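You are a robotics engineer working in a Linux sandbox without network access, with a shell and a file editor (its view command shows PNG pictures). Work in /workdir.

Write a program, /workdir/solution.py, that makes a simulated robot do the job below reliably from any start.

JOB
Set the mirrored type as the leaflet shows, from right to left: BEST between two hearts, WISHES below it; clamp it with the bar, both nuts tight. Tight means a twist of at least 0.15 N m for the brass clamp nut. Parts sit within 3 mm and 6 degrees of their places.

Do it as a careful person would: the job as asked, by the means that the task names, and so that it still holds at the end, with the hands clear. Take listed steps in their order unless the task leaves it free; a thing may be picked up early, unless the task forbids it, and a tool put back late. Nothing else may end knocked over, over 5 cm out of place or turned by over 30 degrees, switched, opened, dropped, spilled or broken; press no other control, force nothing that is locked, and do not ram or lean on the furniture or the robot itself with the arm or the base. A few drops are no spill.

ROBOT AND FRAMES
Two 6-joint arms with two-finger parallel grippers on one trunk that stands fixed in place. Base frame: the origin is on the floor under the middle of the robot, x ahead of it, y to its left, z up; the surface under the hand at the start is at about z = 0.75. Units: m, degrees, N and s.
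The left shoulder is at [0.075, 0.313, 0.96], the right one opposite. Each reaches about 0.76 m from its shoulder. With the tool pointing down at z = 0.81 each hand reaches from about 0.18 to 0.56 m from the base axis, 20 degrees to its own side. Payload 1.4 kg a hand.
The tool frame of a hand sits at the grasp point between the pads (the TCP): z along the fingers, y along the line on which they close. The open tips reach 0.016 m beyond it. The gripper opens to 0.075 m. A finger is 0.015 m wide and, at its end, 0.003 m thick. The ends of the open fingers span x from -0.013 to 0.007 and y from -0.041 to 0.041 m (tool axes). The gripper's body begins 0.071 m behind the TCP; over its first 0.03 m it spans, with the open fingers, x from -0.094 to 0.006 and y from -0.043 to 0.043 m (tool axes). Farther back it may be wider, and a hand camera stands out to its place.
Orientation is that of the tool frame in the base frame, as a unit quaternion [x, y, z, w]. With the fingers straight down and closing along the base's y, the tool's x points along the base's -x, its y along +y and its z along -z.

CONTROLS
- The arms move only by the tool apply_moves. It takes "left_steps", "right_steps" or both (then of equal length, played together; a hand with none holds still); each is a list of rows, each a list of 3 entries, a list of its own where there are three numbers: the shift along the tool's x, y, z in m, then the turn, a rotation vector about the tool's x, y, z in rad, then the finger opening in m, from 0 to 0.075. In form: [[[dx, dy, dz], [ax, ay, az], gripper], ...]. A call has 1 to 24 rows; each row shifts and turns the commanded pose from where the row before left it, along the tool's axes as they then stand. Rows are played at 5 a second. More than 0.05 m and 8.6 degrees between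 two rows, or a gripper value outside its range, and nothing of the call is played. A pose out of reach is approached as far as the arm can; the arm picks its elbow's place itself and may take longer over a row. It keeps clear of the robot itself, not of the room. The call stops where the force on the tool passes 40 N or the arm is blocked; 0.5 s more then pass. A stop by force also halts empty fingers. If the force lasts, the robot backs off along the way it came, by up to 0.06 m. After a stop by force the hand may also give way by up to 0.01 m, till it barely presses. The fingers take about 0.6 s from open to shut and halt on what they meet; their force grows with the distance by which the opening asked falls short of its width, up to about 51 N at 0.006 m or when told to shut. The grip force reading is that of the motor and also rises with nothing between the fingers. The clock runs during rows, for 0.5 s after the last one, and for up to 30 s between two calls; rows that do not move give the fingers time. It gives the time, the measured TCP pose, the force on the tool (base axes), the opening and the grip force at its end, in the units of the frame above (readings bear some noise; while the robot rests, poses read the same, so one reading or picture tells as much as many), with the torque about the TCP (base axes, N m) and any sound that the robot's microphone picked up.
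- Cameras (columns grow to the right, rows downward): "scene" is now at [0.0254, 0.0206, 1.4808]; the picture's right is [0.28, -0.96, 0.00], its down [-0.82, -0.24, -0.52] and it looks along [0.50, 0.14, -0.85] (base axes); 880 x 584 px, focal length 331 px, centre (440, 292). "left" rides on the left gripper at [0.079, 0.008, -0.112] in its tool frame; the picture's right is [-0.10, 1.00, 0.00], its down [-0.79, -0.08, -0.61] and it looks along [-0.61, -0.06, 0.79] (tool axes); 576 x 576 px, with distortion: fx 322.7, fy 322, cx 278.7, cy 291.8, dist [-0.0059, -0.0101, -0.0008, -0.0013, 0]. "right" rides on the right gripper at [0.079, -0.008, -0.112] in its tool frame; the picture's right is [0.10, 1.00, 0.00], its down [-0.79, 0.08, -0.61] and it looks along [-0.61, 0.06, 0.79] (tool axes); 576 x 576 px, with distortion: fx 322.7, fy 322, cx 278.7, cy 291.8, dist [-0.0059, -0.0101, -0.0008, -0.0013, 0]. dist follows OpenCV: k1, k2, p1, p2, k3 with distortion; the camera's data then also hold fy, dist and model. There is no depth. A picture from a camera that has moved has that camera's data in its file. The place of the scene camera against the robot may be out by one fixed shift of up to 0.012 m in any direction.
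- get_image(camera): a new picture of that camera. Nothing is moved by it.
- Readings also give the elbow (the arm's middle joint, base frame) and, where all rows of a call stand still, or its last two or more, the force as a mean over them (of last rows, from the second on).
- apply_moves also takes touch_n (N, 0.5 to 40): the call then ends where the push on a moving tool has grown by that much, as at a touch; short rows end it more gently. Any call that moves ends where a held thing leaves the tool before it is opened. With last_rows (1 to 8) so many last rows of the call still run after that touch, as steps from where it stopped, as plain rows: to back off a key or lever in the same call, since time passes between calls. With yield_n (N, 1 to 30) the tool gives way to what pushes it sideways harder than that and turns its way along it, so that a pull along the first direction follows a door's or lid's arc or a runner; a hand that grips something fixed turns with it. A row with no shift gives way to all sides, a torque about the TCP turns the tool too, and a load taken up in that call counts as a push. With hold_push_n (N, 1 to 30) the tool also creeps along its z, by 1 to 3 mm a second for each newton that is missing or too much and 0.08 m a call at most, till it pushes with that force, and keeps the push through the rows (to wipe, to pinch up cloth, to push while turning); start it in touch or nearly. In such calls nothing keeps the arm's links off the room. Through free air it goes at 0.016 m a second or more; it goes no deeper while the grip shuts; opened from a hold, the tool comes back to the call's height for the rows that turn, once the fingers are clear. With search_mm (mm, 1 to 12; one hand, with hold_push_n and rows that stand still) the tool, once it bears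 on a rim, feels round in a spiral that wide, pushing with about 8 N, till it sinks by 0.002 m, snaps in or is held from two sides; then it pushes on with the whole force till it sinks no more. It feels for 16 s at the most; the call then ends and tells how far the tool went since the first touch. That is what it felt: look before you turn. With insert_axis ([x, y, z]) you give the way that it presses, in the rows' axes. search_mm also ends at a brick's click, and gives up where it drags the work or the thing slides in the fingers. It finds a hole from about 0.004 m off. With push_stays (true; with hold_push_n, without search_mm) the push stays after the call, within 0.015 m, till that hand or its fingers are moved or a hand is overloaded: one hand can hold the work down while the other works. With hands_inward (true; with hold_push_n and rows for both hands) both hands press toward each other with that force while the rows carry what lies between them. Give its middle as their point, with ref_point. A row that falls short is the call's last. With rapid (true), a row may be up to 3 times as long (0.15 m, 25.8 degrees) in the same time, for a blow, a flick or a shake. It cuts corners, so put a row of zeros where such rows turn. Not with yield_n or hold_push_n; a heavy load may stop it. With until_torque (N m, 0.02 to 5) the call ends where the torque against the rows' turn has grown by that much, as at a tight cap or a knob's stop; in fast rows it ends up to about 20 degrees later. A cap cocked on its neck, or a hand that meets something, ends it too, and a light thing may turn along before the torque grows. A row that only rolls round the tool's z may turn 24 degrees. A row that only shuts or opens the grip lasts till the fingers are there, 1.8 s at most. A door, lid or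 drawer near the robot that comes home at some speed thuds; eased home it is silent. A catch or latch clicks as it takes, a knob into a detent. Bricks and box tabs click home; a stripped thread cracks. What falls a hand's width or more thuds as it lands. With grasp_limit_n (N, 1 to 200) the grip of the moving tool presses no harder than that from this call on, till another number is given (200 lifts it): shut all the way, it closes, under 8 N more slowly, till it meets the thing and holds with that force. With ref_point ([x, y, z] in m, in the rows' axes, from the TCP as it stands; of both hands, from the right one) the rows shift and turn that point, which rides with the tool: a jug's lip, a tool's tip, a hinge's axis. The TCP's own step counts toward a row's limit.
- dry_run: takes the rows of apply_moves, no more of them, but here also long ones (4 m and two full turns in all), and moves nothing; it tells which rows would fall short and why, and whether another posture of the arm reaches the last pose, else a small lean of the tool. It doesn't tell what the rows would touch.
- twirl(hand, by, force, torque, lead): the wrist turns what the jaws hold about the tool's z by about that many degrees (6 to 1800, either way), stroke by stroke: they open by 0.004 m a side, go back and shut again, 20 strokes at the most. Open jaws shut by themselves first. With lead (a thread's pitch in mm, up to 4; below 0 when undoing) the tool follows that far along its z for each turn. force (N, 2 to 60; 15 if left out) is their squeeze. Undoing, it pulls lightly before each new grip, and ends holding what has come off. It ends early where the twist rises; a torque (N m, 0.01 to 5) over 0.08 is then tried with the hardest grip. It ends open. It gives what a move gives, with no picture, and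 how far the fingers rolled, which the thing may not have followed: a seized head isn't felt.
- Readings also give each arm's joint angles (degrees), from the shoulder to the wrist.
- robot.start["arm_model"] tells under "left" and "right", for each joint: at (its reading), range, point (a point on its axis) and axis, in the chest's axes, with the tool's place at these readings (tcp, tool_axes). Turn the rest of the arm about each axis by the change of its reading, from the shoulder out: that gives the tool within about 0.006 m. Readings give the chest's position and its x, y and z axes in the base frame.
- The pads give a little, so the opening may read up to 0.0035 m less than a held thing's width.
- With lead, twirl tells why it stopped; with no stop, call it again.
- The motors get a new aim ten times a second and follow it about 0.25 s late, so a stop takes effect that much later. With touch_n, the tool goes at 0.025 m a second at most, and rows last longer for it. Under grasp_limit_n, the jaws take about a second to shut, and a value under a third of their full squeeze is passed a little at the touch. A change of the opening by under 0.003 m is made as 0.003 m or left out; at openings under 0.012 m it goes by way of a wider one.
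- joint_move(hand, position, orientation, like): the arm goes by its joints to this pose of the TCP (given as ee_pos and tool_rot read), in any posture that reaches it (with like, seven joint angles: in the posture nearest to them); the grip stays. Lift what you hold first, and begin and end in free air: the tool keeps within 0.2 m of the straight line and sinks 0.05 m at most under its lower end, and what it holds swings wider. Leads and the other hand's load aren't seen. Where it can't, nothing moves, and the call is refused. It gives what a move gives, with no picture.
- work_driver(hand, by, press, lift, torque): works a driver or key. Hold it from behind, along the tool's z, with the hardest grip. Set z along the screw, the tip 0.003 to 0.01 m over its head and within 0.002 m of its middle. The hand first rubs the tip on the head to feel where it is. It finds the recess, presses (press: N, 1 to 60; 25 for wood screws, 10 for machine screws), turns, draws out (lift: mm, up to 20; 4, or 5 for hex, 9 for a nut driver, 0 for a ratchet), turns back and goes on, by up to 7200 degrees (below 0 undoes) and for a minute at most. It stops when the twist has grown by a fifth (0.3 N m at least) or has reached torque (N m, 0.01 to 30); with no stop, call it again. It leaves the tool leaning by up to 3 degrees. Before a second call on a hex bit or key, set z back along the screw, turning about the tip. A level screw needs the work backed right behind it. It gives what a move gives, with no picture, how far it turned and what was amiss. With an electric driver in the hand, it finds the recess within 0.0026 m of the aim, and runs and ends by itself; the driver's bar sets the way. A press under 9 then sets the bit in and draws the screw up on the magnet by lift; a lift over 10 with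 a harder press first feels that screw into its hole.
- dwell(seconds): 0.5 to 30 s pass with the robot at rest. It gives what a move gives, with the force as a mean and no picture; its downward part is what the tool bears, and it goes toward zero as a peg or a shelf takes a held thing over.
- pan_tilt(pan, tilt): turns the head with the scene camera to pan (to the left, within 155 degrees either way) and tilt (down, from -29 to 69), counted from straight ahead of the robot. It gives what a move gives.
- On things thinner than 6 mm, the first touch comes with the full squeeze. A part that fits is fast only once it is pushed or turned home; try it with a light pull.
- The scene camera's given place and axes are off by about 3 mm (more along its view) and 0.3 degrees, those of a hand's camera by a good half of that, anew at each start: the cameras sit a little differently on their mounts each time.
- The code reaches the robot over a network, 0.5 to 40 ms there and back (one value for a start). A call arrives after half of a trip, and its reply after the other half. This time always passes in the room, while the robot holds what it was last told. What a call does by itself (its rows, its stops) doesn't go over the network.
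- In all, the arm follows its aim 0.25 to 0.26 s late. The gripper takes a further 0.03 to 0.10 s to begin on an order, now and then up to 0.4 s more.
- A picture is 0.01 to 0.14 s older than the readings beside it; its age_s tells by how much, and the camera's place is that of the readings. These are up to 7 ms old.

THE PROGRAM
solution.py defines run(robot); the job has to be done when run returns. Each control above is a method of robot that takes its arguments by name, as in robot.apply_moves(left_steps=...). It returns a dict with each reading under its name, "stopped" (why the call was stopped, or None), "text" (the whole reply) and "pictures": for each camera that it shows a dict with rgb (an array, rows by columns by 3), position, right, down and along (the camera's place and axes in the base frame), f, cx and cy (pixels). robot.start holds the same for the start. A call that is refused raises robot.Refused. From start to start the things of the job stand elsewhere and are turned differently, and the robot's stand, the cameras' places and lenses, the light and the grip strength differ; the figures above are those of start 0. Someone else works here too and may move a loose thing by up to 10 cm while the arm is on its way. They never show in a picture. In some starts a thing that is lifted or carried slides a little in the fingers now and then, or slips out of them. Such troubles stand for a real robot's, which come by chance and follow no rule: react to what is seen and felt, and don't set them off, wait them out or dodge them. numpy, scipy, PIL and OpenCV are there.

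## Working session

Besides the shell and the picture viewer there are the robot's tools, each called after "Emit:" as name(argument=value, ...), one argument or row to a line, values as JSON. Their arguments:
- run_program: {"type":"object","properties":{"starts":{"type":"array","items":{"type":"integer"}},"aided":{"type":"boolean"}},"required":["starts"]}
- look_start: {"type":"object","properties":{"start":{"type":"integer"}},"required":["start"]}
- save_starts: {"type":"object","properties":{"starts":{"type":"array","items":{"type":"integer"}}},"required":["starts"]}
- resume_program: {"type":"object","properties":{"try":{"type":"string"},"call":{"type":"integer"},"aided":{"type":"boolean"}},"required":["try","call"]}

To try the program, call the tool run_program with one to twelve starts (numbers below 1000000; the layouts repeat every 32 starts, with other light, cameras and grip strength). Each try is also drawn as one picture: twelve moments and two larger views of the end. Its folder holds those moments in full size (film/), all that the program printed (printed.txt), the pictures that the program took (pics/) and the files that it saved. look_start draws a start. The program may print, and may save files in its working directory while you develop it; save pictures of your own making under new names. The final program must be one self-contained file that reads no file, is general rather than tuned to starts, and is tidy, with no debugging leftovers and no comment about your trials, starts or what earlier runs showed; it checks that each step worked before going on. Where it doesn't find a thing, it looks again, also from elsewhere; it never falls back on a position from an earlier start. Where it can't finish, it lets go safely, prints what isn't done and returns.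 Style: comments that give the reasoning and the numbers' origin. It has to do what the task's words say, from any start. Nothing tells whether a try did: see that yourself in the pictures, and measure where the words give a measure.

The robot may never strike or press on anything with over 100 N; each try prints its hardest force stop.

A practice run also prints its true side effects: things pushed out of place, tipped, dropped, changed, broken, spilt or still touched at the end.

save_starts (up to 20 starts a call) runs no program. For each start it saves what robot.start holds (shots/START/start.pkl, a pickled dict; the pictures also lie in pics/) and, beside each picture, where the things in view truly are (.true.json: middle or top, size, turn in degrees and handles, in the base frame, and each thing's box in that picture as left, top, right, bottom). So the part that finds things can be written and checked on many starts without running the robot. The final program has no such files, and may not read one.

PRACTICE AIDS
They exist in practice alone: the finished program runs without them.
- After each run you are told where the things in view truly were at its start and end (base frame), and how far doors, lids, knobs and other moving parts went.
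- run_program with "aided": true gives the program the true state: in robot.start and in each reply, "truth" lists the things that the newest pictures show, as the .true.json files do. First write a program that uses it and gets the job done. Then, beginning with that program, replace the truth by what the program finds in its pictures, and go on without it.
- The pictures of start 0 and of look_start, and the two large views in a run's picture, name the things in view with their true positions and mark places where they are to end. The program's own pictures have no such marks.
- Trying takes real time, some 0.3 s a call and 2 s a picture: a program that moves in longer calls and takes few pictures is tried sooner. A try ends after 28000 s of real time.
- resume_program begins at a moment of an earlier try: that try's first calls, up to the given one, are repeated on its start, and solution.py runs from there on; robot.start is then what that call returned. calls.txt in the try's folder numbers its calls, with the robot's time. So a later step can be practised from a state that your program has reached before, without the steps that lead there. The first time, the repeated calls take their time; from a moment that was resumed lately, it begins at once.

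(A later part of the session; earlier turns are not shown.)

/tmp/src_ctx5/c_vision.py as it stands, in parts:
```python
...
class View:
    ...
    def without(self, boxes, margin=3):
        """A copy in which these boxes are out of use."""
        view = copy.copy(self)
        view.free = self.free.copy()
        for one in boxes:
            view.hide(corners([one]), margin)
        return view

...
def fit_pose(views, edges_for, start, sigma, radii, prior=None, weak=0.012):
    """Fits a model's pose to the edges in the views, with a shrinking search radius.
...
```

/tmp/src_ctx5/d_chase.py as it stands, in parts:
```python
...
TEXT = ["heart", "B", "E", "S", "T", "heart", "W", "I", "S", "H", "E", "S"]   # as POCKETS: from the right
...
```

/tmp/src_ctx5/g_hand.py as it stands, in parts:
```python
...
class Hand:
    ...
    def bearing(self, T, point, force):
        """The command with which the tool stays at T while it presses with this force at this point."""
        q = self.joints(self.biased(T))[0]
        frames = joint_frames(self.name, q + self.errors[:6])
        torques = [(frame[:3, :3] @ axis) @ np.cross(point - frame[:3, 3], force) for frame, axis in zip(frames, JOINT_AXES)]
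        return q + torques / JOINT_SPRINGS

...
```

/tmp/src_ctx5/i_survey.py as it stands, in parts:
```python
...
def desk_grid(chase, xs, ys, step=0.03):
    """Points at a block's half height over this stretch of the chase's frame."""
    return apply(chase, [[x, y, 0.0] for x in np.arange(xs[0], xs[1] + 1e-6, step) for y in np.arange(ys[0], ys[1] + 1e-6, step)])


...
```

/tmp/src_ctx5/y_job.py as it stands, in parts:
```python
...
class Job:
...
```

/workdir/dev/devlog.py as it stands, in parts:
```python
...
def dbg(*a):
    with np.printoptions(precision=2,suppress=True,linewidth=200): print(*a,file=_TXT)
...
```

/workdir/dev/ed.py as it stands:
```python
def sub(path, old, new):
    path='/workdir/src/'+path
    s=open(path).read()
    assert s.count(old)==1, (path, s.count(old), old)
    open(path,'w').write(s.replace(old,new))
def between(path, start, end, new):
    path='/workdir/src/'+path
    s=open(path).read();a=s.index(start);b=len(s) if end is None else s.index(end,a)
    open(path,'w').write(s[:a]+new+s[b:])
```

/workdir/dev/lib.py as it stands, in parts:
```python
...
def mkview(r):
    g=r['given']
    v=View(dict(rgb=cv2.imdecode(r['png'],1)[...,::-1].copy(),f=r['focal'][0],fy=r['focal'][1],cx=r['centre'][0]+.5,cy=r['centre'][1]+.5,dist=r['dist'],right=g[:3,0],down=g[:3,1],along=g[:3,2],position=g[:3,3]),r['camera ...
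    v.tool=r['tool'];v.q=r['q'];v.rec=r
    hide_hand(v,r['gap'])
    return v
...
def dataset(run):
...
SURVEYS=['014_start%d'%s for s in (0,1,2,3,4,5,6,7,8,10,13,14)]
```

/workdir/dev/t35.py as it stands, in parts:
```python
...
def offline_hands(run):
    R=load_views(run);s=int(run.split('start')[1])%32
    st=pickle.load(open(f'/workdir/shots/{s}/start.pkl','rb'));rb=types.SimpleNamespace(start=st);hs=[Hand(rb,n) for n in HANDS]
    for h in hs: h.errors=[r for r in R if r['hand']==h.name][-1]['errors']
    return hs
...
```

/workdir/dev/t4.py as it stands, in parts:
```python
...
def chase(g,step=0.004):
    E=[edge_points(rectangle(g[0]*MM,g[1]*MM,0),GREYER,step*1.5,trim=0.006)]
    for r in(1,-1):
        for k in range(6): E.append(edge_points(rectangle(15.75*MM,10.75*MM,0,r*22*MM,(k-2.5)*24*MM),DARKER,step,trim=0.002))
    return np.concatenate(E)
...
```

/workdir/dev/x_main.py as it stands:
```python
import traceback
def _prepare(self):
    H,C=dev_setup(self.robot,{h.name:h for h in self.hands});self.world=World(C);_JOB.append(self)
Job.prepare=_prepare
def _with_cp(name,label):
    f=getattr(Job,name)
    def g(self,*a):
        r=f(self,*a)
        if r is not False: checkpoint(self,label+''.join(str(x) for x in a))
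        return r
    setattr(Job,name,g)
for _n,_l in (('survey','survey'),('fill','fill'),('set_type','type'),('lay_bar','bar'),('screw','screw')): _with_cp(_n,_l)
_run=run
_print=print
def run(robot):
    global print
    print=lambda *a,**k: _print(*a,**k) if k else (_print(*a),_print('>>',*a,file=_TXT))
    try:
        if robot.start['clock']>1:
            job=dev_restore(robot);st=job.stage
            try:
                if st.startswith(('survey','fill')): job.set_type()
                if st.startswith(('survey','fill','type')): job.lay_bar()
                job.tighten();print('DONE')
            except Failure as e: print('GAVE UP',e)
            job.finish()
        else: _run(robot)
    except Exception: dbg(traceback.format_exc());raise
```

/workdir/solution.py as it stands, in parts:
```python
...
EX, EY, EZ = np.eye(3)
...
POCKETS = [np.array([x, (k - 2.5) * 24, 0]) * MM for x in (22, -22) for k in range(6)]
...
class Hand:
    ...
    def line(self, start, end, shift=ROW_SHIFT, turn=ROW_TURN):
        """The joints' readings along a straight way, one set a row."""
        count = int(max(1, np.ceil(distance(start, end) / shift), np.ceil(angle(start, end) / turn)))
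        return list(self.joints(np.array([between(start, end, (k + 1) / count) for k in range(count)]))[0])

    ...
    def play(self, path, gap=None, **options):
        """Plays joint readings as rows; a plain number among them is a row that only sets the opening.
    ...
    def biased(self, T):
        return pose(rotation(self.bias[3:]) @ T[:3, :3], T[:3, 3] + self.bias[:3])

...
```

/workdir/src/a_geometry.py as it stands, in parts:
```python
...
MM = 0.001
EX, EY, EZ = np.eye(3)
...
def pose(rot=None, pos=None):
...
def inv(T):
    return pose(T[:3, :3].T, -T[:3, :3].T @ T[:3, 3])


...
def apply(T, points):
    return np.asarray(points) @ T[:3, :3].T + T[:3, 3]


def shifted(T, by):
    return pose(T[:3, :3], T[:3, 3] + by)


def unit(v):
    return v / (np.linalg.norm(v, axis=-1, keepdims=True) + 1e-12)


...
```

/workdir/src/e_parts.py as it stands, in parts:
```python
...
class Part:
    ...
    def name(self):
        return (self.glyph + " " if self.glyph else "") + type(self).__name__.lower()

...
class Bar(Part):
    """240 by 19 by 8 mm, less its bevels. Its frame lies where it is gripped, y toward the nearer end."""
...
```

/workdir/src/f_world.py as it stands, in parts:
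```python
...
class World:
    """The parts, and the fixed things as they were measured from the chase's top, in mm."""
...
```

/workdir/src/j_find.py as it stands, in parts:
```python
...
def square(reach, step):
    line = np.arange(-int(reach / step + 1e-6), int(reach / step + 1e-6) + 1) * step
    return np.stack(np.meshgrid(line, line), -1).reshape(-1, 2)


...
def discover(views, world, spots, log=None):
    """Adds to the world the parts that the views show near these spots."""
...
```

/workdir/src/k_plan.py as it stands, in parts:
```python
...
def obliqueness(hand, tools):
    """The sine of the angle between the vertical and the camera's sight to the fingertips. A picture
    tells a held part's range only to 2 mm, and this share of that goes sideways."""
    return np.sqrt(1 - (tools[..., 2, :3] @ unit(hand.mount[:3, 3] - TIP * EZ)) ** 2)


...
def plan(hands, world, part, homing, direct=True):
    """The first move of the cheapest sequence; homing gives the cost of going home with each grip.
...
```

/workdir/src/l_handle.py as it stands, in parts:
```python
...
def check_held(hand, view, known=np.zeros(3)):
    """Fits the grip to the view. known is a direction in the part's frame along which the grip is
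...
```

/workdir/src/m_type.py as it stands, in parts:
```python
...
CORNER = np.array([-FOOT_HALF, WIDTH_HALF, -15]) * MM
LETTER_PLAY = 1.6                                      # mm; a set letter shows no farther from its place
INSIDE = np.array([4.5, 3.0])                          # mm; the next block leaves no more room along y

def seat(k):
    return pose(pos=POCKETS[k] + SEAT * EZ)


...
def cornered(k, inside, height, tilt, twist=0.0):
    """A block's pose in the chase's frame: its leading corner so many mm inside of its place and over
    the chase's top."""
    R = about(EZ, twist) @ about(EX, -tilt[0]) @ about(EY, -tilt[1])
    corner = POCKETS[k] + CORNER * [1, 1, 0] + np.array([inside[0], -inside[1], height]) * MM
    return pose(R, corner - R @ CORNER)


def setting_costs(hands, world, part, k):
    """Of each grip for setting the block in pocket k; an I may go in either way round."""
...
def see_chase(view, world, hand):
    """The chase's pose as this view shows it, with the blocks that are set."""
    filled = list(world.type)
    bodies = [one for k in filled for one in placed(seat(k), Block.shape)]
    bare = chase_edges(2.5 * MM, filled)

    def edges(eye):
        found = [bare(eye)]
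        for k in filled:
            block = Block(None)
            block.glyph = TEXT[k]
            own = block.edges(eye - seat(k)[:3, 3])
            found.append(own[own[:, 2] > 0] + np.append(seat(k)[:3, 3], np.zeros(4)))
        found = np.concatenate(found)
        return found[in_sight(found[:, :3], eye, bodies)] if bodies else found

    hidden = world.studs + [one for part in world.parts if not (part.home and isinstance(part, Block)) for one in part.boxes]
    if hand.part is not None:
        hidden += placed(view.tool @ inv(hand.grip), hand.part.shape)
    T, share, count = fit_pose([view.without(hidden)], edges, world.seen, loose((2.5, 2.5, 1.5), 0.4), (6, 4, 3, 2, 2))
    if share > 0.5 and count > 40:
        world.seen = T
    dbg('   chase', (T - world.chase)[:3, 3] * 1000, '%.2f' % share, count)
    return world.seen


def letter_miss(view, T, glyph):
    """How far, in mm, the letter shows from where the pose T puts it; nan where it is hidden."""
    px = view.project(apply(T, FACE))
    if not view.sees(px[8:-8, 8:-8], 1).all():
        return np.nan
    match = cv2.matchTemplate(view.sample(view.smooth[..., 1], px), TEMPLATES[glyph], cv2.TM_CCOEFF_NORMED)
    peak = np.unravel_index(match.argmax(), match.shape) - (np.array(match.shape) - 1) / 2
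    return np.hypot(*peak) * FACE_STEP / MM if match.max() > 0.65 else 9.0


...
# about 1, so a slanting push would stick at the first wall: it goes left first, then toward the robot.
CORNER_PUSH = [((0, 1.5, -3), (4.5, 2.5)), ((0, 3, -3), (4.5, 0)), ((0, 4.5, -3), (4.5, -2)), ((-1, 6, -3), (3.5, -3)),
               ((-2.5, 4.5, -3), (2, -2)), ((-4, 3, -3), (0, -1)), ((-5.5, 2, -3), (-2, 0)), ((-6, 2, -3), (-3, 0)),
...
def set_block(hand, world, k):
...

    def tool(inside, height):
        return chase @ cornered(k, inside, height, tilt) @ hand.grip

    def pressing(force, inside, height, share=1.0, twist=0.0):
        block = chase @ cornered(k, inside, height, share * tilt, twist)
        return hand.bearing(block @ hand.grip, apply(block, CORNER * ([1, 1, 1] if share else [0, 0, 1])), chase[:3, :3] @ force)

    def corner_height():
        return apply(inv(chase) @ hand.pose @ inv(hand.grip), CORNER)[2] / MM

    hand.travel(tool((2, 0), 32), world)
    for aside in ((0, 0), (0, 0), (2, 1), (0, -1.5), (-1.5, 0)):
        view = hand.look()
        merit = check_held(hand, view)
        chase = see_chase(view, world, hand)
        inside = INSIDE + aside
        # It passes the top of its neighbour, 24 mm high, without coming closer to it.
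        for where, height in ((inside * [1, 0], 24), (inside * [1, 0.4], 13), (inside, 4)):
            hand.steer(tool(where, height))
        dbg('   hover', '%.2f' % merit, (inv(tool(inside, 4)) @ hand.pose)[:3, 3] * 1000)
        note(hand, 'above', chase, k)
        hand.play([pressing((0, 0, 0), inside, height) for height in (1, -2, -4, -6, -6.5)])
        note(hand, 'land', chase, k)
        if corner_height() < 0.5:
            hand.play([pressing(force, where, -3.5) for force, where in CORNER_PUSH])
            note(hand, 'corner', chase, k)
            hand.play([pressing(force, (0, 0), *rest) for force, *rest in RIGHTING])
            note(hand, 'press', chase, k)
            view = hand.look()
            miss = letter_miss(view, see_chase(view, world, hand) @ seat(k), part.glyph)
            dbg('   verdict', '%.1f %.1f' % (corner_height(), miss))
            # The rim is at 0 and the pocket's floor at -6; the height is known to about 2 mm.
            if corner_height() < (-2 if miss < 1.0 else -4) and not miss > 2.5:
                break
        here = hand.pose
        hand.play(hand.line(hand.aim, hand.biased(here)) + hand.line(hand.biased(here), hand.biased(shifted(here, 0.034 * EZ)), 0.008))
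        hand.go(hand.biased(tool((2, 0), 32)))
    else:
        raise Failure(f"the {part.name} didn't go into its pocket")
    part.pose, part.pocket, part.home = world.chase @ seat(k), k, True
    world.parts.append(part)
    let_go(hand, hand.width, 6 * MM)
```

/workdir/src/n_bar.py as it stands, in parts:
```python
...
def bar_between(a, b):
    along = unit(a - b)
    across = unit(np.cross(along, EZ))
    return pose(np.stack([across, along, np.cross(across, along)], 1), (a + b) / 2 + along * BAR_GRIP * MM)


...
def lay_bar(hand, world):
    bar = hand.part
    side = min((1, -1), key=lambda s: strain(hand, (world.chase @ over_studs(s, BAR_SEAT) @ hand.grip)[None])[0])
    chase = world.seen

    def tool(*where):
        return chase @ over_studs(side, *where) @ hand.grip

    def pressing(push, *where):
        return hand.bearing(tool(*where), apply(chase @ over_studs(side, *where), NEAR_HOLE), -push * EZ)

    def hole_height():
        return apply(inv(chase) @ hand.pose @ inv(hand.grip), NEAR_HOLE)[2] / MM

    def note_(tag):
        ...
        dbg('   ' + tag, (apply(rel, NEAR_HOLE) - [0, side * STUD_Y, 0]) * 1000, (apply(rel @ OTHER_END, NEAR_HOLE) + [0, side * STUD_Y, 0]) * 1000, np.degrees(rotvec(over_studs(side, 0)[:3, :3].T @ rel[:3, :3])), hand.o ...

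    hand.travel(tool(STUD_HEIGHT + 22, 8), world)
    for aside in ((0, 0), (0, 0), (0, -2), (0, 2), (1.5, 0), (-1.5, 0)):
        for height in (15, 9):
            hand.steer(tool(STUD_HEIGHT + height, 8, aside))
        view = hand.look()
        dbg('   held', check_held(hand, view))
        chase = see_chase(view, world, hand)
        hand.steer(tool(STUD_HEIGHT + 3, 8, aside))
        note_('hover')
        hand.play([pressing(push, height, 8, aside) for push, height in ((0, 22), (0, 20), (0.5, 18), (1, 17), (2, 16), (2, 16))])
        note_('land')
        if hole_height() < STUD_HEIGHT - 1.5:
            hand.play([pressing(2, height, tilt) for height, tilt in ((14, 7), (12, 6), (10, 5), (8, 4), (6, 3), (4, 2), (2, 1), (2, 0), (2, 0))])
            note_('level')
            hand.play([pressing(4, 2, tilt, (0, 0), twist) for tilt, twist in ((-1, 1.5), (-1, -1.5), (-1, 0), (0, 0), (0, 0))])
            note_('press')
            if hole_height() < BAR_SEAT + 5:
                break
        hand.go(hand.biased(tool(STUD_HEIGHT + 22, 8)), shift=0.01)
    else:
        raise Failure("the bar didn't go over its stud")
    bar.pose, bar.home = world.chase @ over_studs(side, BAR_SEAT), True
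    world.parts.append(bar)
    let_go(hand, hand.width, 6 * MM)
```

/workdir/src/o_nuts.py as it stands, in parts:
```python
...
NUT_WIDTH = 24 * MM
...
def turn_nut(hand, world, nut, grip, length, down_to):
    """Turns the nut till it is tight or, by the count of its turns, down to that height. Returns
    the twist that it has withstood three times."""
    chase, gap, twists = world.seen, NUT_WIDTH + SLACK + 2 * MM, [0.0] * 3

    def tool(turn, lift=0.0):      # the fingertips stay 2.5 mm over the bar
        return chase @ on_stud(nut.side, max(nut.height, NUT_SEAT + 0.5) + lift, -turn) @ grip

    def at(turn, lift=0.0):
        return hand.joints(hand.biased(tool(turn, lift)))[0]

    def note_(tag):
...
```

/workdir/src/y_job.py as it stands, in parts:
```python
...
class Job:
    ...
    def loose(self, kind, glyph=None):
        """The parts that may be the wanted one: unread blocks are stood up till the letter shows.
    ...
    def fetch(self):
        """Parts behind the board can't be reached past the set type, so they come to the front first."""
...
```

View /tmp/a.png

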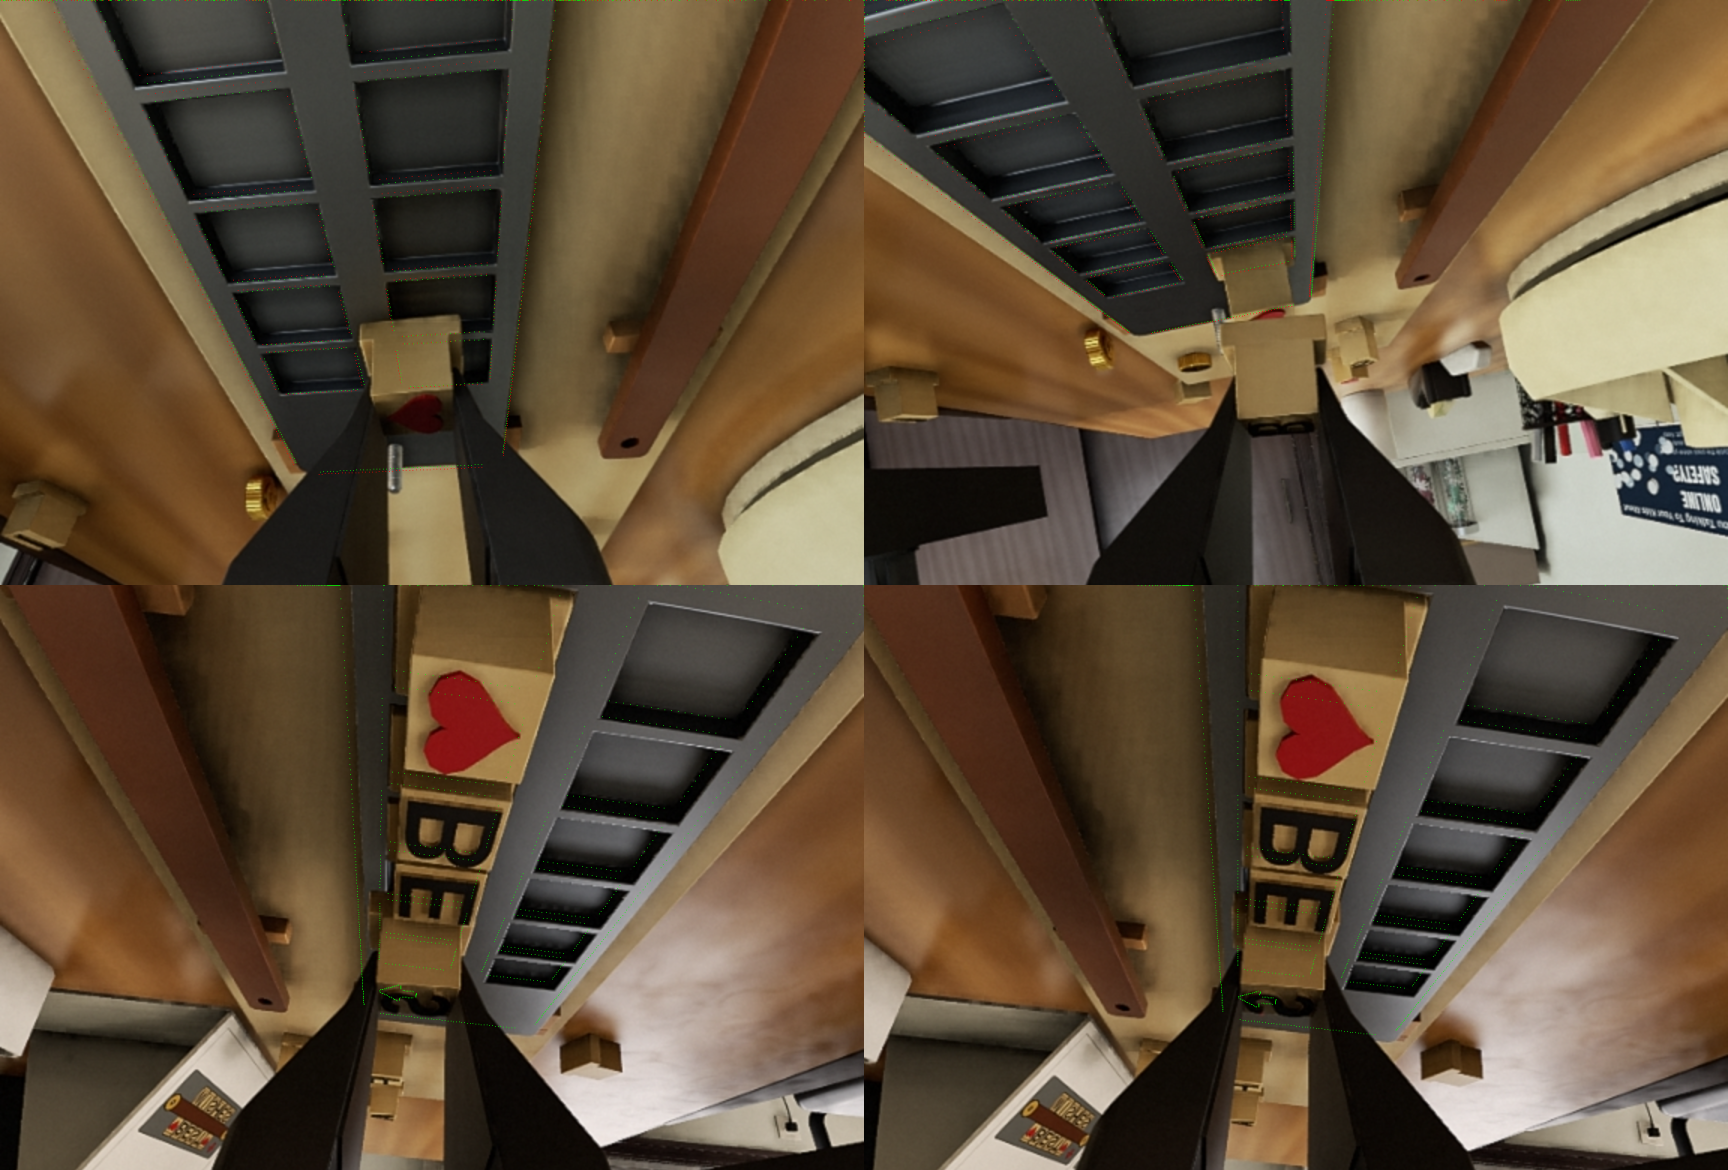

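```bash
cd /workdir/dev && python3 - <<'EOF'
from ed import *
sub('m_type.py','''    """The chase's pose as this view shows it, with the blocks that are set."""''','''    """Updates world.seen to what this view shows, and tells whether it showed the chase."""''')
between('m_type.py','''    T, share, count = fit_pose([view.without(hidden)]''','def letter_miss','''    view, fits = view.without(hidden), []
    # From close by, the fit's radius of 6 pixels is only 2 mm.
    for shift in sorted(square(4 * MM, 4 * MM) @ [EX, EY], key=np.linalg.norm):
        fits.append(fit_pose([view], edges, shifted(world.seen, shift), loose((3, 3, 1.5), 0.4), (6, 4, 3, 2, 2), world.seen))
        if fits[-1][1] > 0.75:
            break
    T, share, count = max(fits, key=lambda f: f[1])
    dbg('   chase', (T - world.chase)[:3, 3] * 1000, '%.2f' % share, count, len(fits))
    if share > 0.5 and count > 40:
        world.seen = T
    return world.seen is T


''')
sub('m_type.py','''    chase = see_chase(view, world, hand)
    misses = {k: letter_miss(view, chase @ seat(k), TEXT[k]) for k in world.type}
''','''    if not see_chase(view, world, hand):
        return {}
    misses = {k: letter_miss(view, world.seen @ seat(k), TEXT[k]) for k in world.type}
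''')
sub('m_type.py','''    chase = world.seen

    def tool(inside, height):
        return chase @ cornered''','''
    def tool(inside, height):
        return world.seen @ cornered''')
sub('m_type.py','''        block = chase @ cornered(k, inside, height, share * tilt, twist)
        return hand.bearing(block @ hand.grip, apply(block, CORNER * ([1, 1, 1] if share else [0, 0, 1])), chase[:3, :3] @ force)
''','''        block = world.seen @ cornered(k, inside, height, share * tilt, twist)
        point = apply(block, CORNER * ([1, 1, 1] if share else [0, 0, 1]))
        return hand.bearing(block @ hand.grip, point, world.seen[:3, :3] @ force)
''')
sub('m_type.py','apply(inv(chase) @ hand.pose @ inv(hand.grip), CORNER)','apply(inv(world.seen) @ hand.pose @ inv(hand.grip), CORNER)')
sub('m_type.py','''        chase = see_chase(view, world, hand)
        inside''','''        see_chase(view, world, hand)
        inside''')
sub('m_type.py','''            miss = letter_miss(view, see_chase(view, world, hand) @ seat(k), part.glyph)
            dbg('   verdict', '%.1f %.1f' % (corner_height(), miss))
            # The rim is at 0 and the pocket's floor at -6; the height is known to about 2 mm.
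            if corner_height() < (-2 if miss < 1.0 else -4) and not miss > 2.5:
                break
''','''            see_chase(view, world, hand)
            grip = hand.grip
            merit = check_held(hand, view)
            off, hand.grip = (inv(world.seen @ seat(k)) @ view.tool @ inv(hand.grip))[:3, 3] / MM, grip
            sight = unit(apply(inv(world.seen @ seat(k)), view.camera[:3, 3]))
            across = np.linalg.norm(np.cross(off, sight))
            dbg('   verdict', '%.1f' % corner_height(), off, '%.1f %.2f' % (across, merit))
            # The rim is at 0 and the pocket's floor at -6; the arm tells the height to about 2 mm.
            if corner_height() < (-2 if across < 1.2 and sight[2] < 0.9 else -3.3) and (across < 2.5 or merit < 0.55):
                break
''')
s=open('/workdir/src/m_type.py').read().replace("chase, k)\n","world.seen, k)\n");open('/workdir/src/m_type.py','w').write(s)
for f in ('n_bar.py','o_nuts.py'):
    s=open('/workdir/src/'+f).read()
    s=s.replace("    chase = world.seen\n\n","\n").replace("chase = see_chase(","see_chase(").replace("chase, gap, twists = world.seen, NUT_WIDTH","gap, twists = NUT_WIDTH")
    import re
    s=re.sub(r'(?<![\w.\'])chase(?= @|\)|, \[)','world.seen',s)
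    open('/workdir/src/'+f,'w').write(s)
EOF
grep -n "chase" ../src/n_bar.py ../src/o_nuts.py ../src/m_type.py | grep -v "world.chase" | cut -c1-150
cat > t56.py <<'EOF'
from lib import *
import lib,types
from t35 import offline_hands
lib.dbg=print
for run in ['014_start'+a for a in sys.argv[1:]] or SURVEYS:
    R,C,TR=dataset(run);V=[mkview(r) for r in R];W=World(C);hands=offline_hands(run)
    W.parts.append(Bar(C@bar_between(np.array([.096,.12,0]),np.array([.096,-.12,0]))))
    sp=desk_grid(C,(-.23,.16),(-.39,.39));l=apply(inv(C),sp);sp=sp[~((l[:,0]>.11)&(l[:,1]>.15))]
    t0=time.time();f=discover(V,W,sp);out=[];t1=time.time()
    false=[(p.name,round(p.merit,2)) for p in f if min(np.linalg.norm(t['p']-p.pose[:3,3]) for t in TR)>.008]
    missed=[t['short'] for t in TR if min(np.linalg.norm(t['p']-p.pose[:3,3]) for p in f)>.008]
    for p in W.parts:
        if isinstance(p,Block) and p.glyph is None:
            t=min(TR,key=lambda t:np.linalg.norm(t['p']-p.pose[:3,3]));p.glyph=t['short'].upper() if len(t['short'])==1 else t['short']
    job=Job.__new__(Job);job.world=W;job.hands=hands
    def bring(parts,homing,direct):
        m=plan(hands,W,parts[0],homing(parts[0]),direct);out.append('fetch%s%.1f'%(parts[0].glyph,m.cost));
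        if m.stopover is not None: parts[0].pose=m.stopover
        else: parts[0].merit=0
    job.bring=bring
    while not job.fetch(): pass
    n=0
    for k in range(12):
        s=''
        for _ in range(5):
            c=[p for p in W.parts if p.glyph==TEXT[k] and not p.home];n+=len(c)
            if not c: s+='none';break
            m,p=min(((plan(hands,W,p,setting_costs(hands,W,p,k)),p) for p in c),key=lambda m:m[0].cost)
            if not np.isfinite(m.cost): s+='INF';W.parts.remove(p);break
            s+='%s%.1f'%(m.hand.name[0],m.cost)+('F' if abs(m.width-.0298)<1e-5 else '')
            if m.stopover is None: p.pose=C@seat(k);p.home=True;p.pocket=k;s+='(%d)'%np.degrees(np.arcsin(obliqueness(m.hand,C@cornered(k,INSIDE,0,(12,9))@m.grip)));break
            p.pose=m.stopover
        out.append(s)
    print(run,C[:2,3],len(f),'false',false,'missed',missed,'%.1fs %.2fs'%(t1-t0,(time.time()-t1)/n),' '.join(out),flush=True)
EOF
(python3 t56.py 0 1 2 3 4 5 & python3 t56.py 6 7 8 10 13 14; wait)
```

```text
../src/n_bar.py:47:    """The bar's pose in the chase's frame: the nearer hole so many mm over the chase's top and beside
../src/n_bar.py:84:        see_chase(view, world, hand)
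../src/o_nuts.py:72:        see_chase(view, world, hand)
../src/o_nuts.py:145:            see_chase(view, world, hand)
../src/m_type.py:7:SEAT = 9.5 * MM                                        # a set block's middle over the chase's top
../src/m_type.py:24:    """A block's pose in the chase's frame: its leading corner so many mm inside of its place and over
../src/m_type.py:25:    the chase's top."""
../src/m_type.py:47:def see_chase(view, world, hand):
../src/m_type.py:48:    """Updates world.seen to what this view shows, and tells whether it showed the chase."""
../src/m_type.py:51:    bare = chase_edges(2.5 * MM, filled)
../src/m_type.py:91:    if not see_chase(view, world, hand):
../src/m_type.py:131:        see_chase(view, world, hand)
../src/m_type.py:146:            see_chase(view, world, hand)
014_start6 [0.46 0.04] 17 false [] missed [] 9.1s 0.33s r1.3(39) r1.3(39) l1.8(53) r1.6(49) l2.6l1.8(53) l1.8(53) l2.5r1.1(29) r3.1r1.1(29) r1.3(29) r2.3r1.3(39) l2.5r1.6(49) l1.7(12)
014_start0 [0.45 0.04] 17 false [] missed [] 8.3s 0.31s r1.8(49) r2.4r1.3(39) l1.8(53) r1.6(49) l3.0l1.8(53) l3.3l1.8(11) l4.2r2.7r1.1(30) r1.1(55) r2.2r1.2(30) r2.3r1.3(39) l1.8(53) l4.4l3.1r1.6(49)
014_start7 [0.45 0.05] 17 false [] missed [] 7.8s 0.34s l1.6(63) r1.2(30) l1.8(54) r1.5(40) l1.9(11) r2.5l1.5(11) l1.3(54) r2.2r1.1(55) r1.1(30) r1.3(30) l2.8r1.3(40) l3.8r1.6(50)
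014_start1 [0.45 0.05] 17 false [] missed [] 8.2s 0.31s r2.2r1.1(29) r2.3r1.3(39) l3.0r1.4(39) l1.8(53) l1.8(53) l2.9l1.5(11) l2.6r1.1(29) r1.1(54) r2.1r1.1(29) r1.3(39) l5.3Fl2.9r1.4(39) r2.5r1.6(49)
014_start8 [ 0.5  -0.01] 17 false [] missed [] 8.3s 0.30s l2.4r1.4(39) r1.6(49) l2.7r1.6(49) r2.2(49) l2.1(73) r2.9l1.9(73) l2.1r1.1(29) r1.1(54) l1.9(73) r1.3(39) l2.7r1.6(49) r2.7r1.6(49)
014_start2 [0.46 0.04] 17 false [] missed [] 7.7s 0.29s l1.6(63) l2.3(73) l1.8(63) r2.5r1.6(48) l2.5l1.8(53) r2.5l1.5(12) l3.8l2.6r1.1(29) l2.0(41) r2.8r1.2(29) r2.9r1.3(39) l4.3l1.8(53) l3.4l1.8(53)
014_start10 [0.5  0.09] 17 false [] missed [] 8.9s 0.31s l2.0(73) r2.8l1.8(15) l2.7l1.5(11) r2.3l1.3(11) l2.4l1.2(11) r2.1l1.1(14) l2.7r1.5(49) r1.7(74) r2.6l1.7(11) r2.6l1.4(15) l2.7l1.2(11) l2.1(31)
014_start3 [0.51 0.04] 17 false [] missed [] 9.2s 0.31s fetchT3.8 l2.7r1.7(49) r2.2(59) l2.0(73) l2.4(15) l3.1l1.5(11) r2.4l1.4(11) l2.6r1.3(39) r1.3(64) r1.6(49) r1.7(49) l2.6l1.8(64) r2.5l1.5(11)
014_start13 [0.46 0.04] 17 false [] missed [] 7.7s 0.30s r1.1(29) r1.3(39) l1.8(63) r1.6(49) l2.6l1.8(53) r3.1l1.6(11) l4.3l2.6r1.1(19) r1.1(54) r1.1(29) r1.3(39) l2.4r1.3(39) l3.5r1.6(49)
014_start4 [0.51 0.04] 17 false [] missed [] 8.4s 0.28s r2.8r1.7(58) r3.4l1.9(73) l1.9(73) l2.1(15) l1.8(63) l3.5l1.4(12) l1.6(63) l3.2r1.6(48) r2.5r1.6(48) r2.5l1.8(53) l4.3r3.1l1.8(53) r2.6l1.5(12)
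014_start14 [ 0.51 -0.02] 17 false [] missed [] 8.2s 0.30s l2.5r1.5(49) r2.5r1.6(49) l2.4(73) r2.9l1.9(73) l3.1l1.9(73) r2.8l1.9(63) l2.6r1.1(29) r2.9r1.1(54) r1.4(39) r1.3(39) l3.3r1.6(49) l3.1l1.8(53)
014_start5 [0.46 0.03] 17 false [] missed [] 8.2s 0.33s l1.6(63) r1.4(39) l1.8(63) r1.6(49) l2.5l1.8(53) r2.6l1.8(53) l3.8l2.6r1.1(29) r1.1(54) r2.2r1.2(29) r2.3r1.3(39) l1.9(53) l1.7(12)
```

```bash
cd /workdir/dev && python3 - <<'EOF'
from ed import *
sub('m_type.py','''INSIDE = np.array([4.5, 3.0])                          # mm; the next block leaves no more room along y''','''INSIDE = np.array([4.5, 4.5])                          # mm; along y it may just brush the next block''')
sub('m_type.py','''((0, 0), (0, 0), (2, 1), (0, -1.5), (-1.5, 0))''','''((0, 0), (0, 2), (2, 0), (0, -2), (-1.5, 0))''')
sub('m_type.py','''((inside * [1, 0], 24), (inside * [1, 0.4], 13), (inside, 4))''','''((inside * [1, 0], 24), (inside * [1, 0.2], 13), (inside, 4))''')
sub('m_type.py','''[((0, 1.5, -3), (4.5, 2.5)), ((0, 3, -3), (4.5, 0)),''','''[((0, 1.5, -3), (4.5, 3)), ((0, 3, -3), (4.5, 0.5)),''')
sub('m_type.py','''        here = hand.pose
        hand.play(hand.line(hand.aim, hand.biased(here)) + hand.line(hand.biased(here), hand.biased(shifted(here, 0.034 * EZ)), 0.008))
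''','''        # Straight up, and clear of the next block, which friction would lift out.
        here = hand.biased(hand.pose)
        clear = shifted(here, np.clip(-corner()[1] - 1, 0, 4) * MM * EY + 3 * MM * EZ)
        hand.play(hand.line(hand.aim, here) + hand.line(here, clear, 0.003) + hand.line(clear, shifted(clear, 0.03 * EZ), 0.008))
''')
sub('m_type.py','''    def corner_height():
        return apply(inv(world.seen) @ hand.pose @ inv(hand.grip), CORNER)[2] / MM
''','''    def corner():
        return (apply(inv(world.seen) @ hand.pose @ inv(hand.grip), CORNER) - POCKETS[k] - CORNER * [1, 1, 0]) / MM
''')
s=open('/workdir/src/m_type.py').read().replace("corner_height()","corner()[2]");open('/workdir/src/m_type.py','w').write(s)
EOF
cd .. && python3 dev/build.py dev/devlog.py dev/x_main.py && python3 -m pyflakes solution.py 2>/dev/null | head
```

```text
(no output)
```

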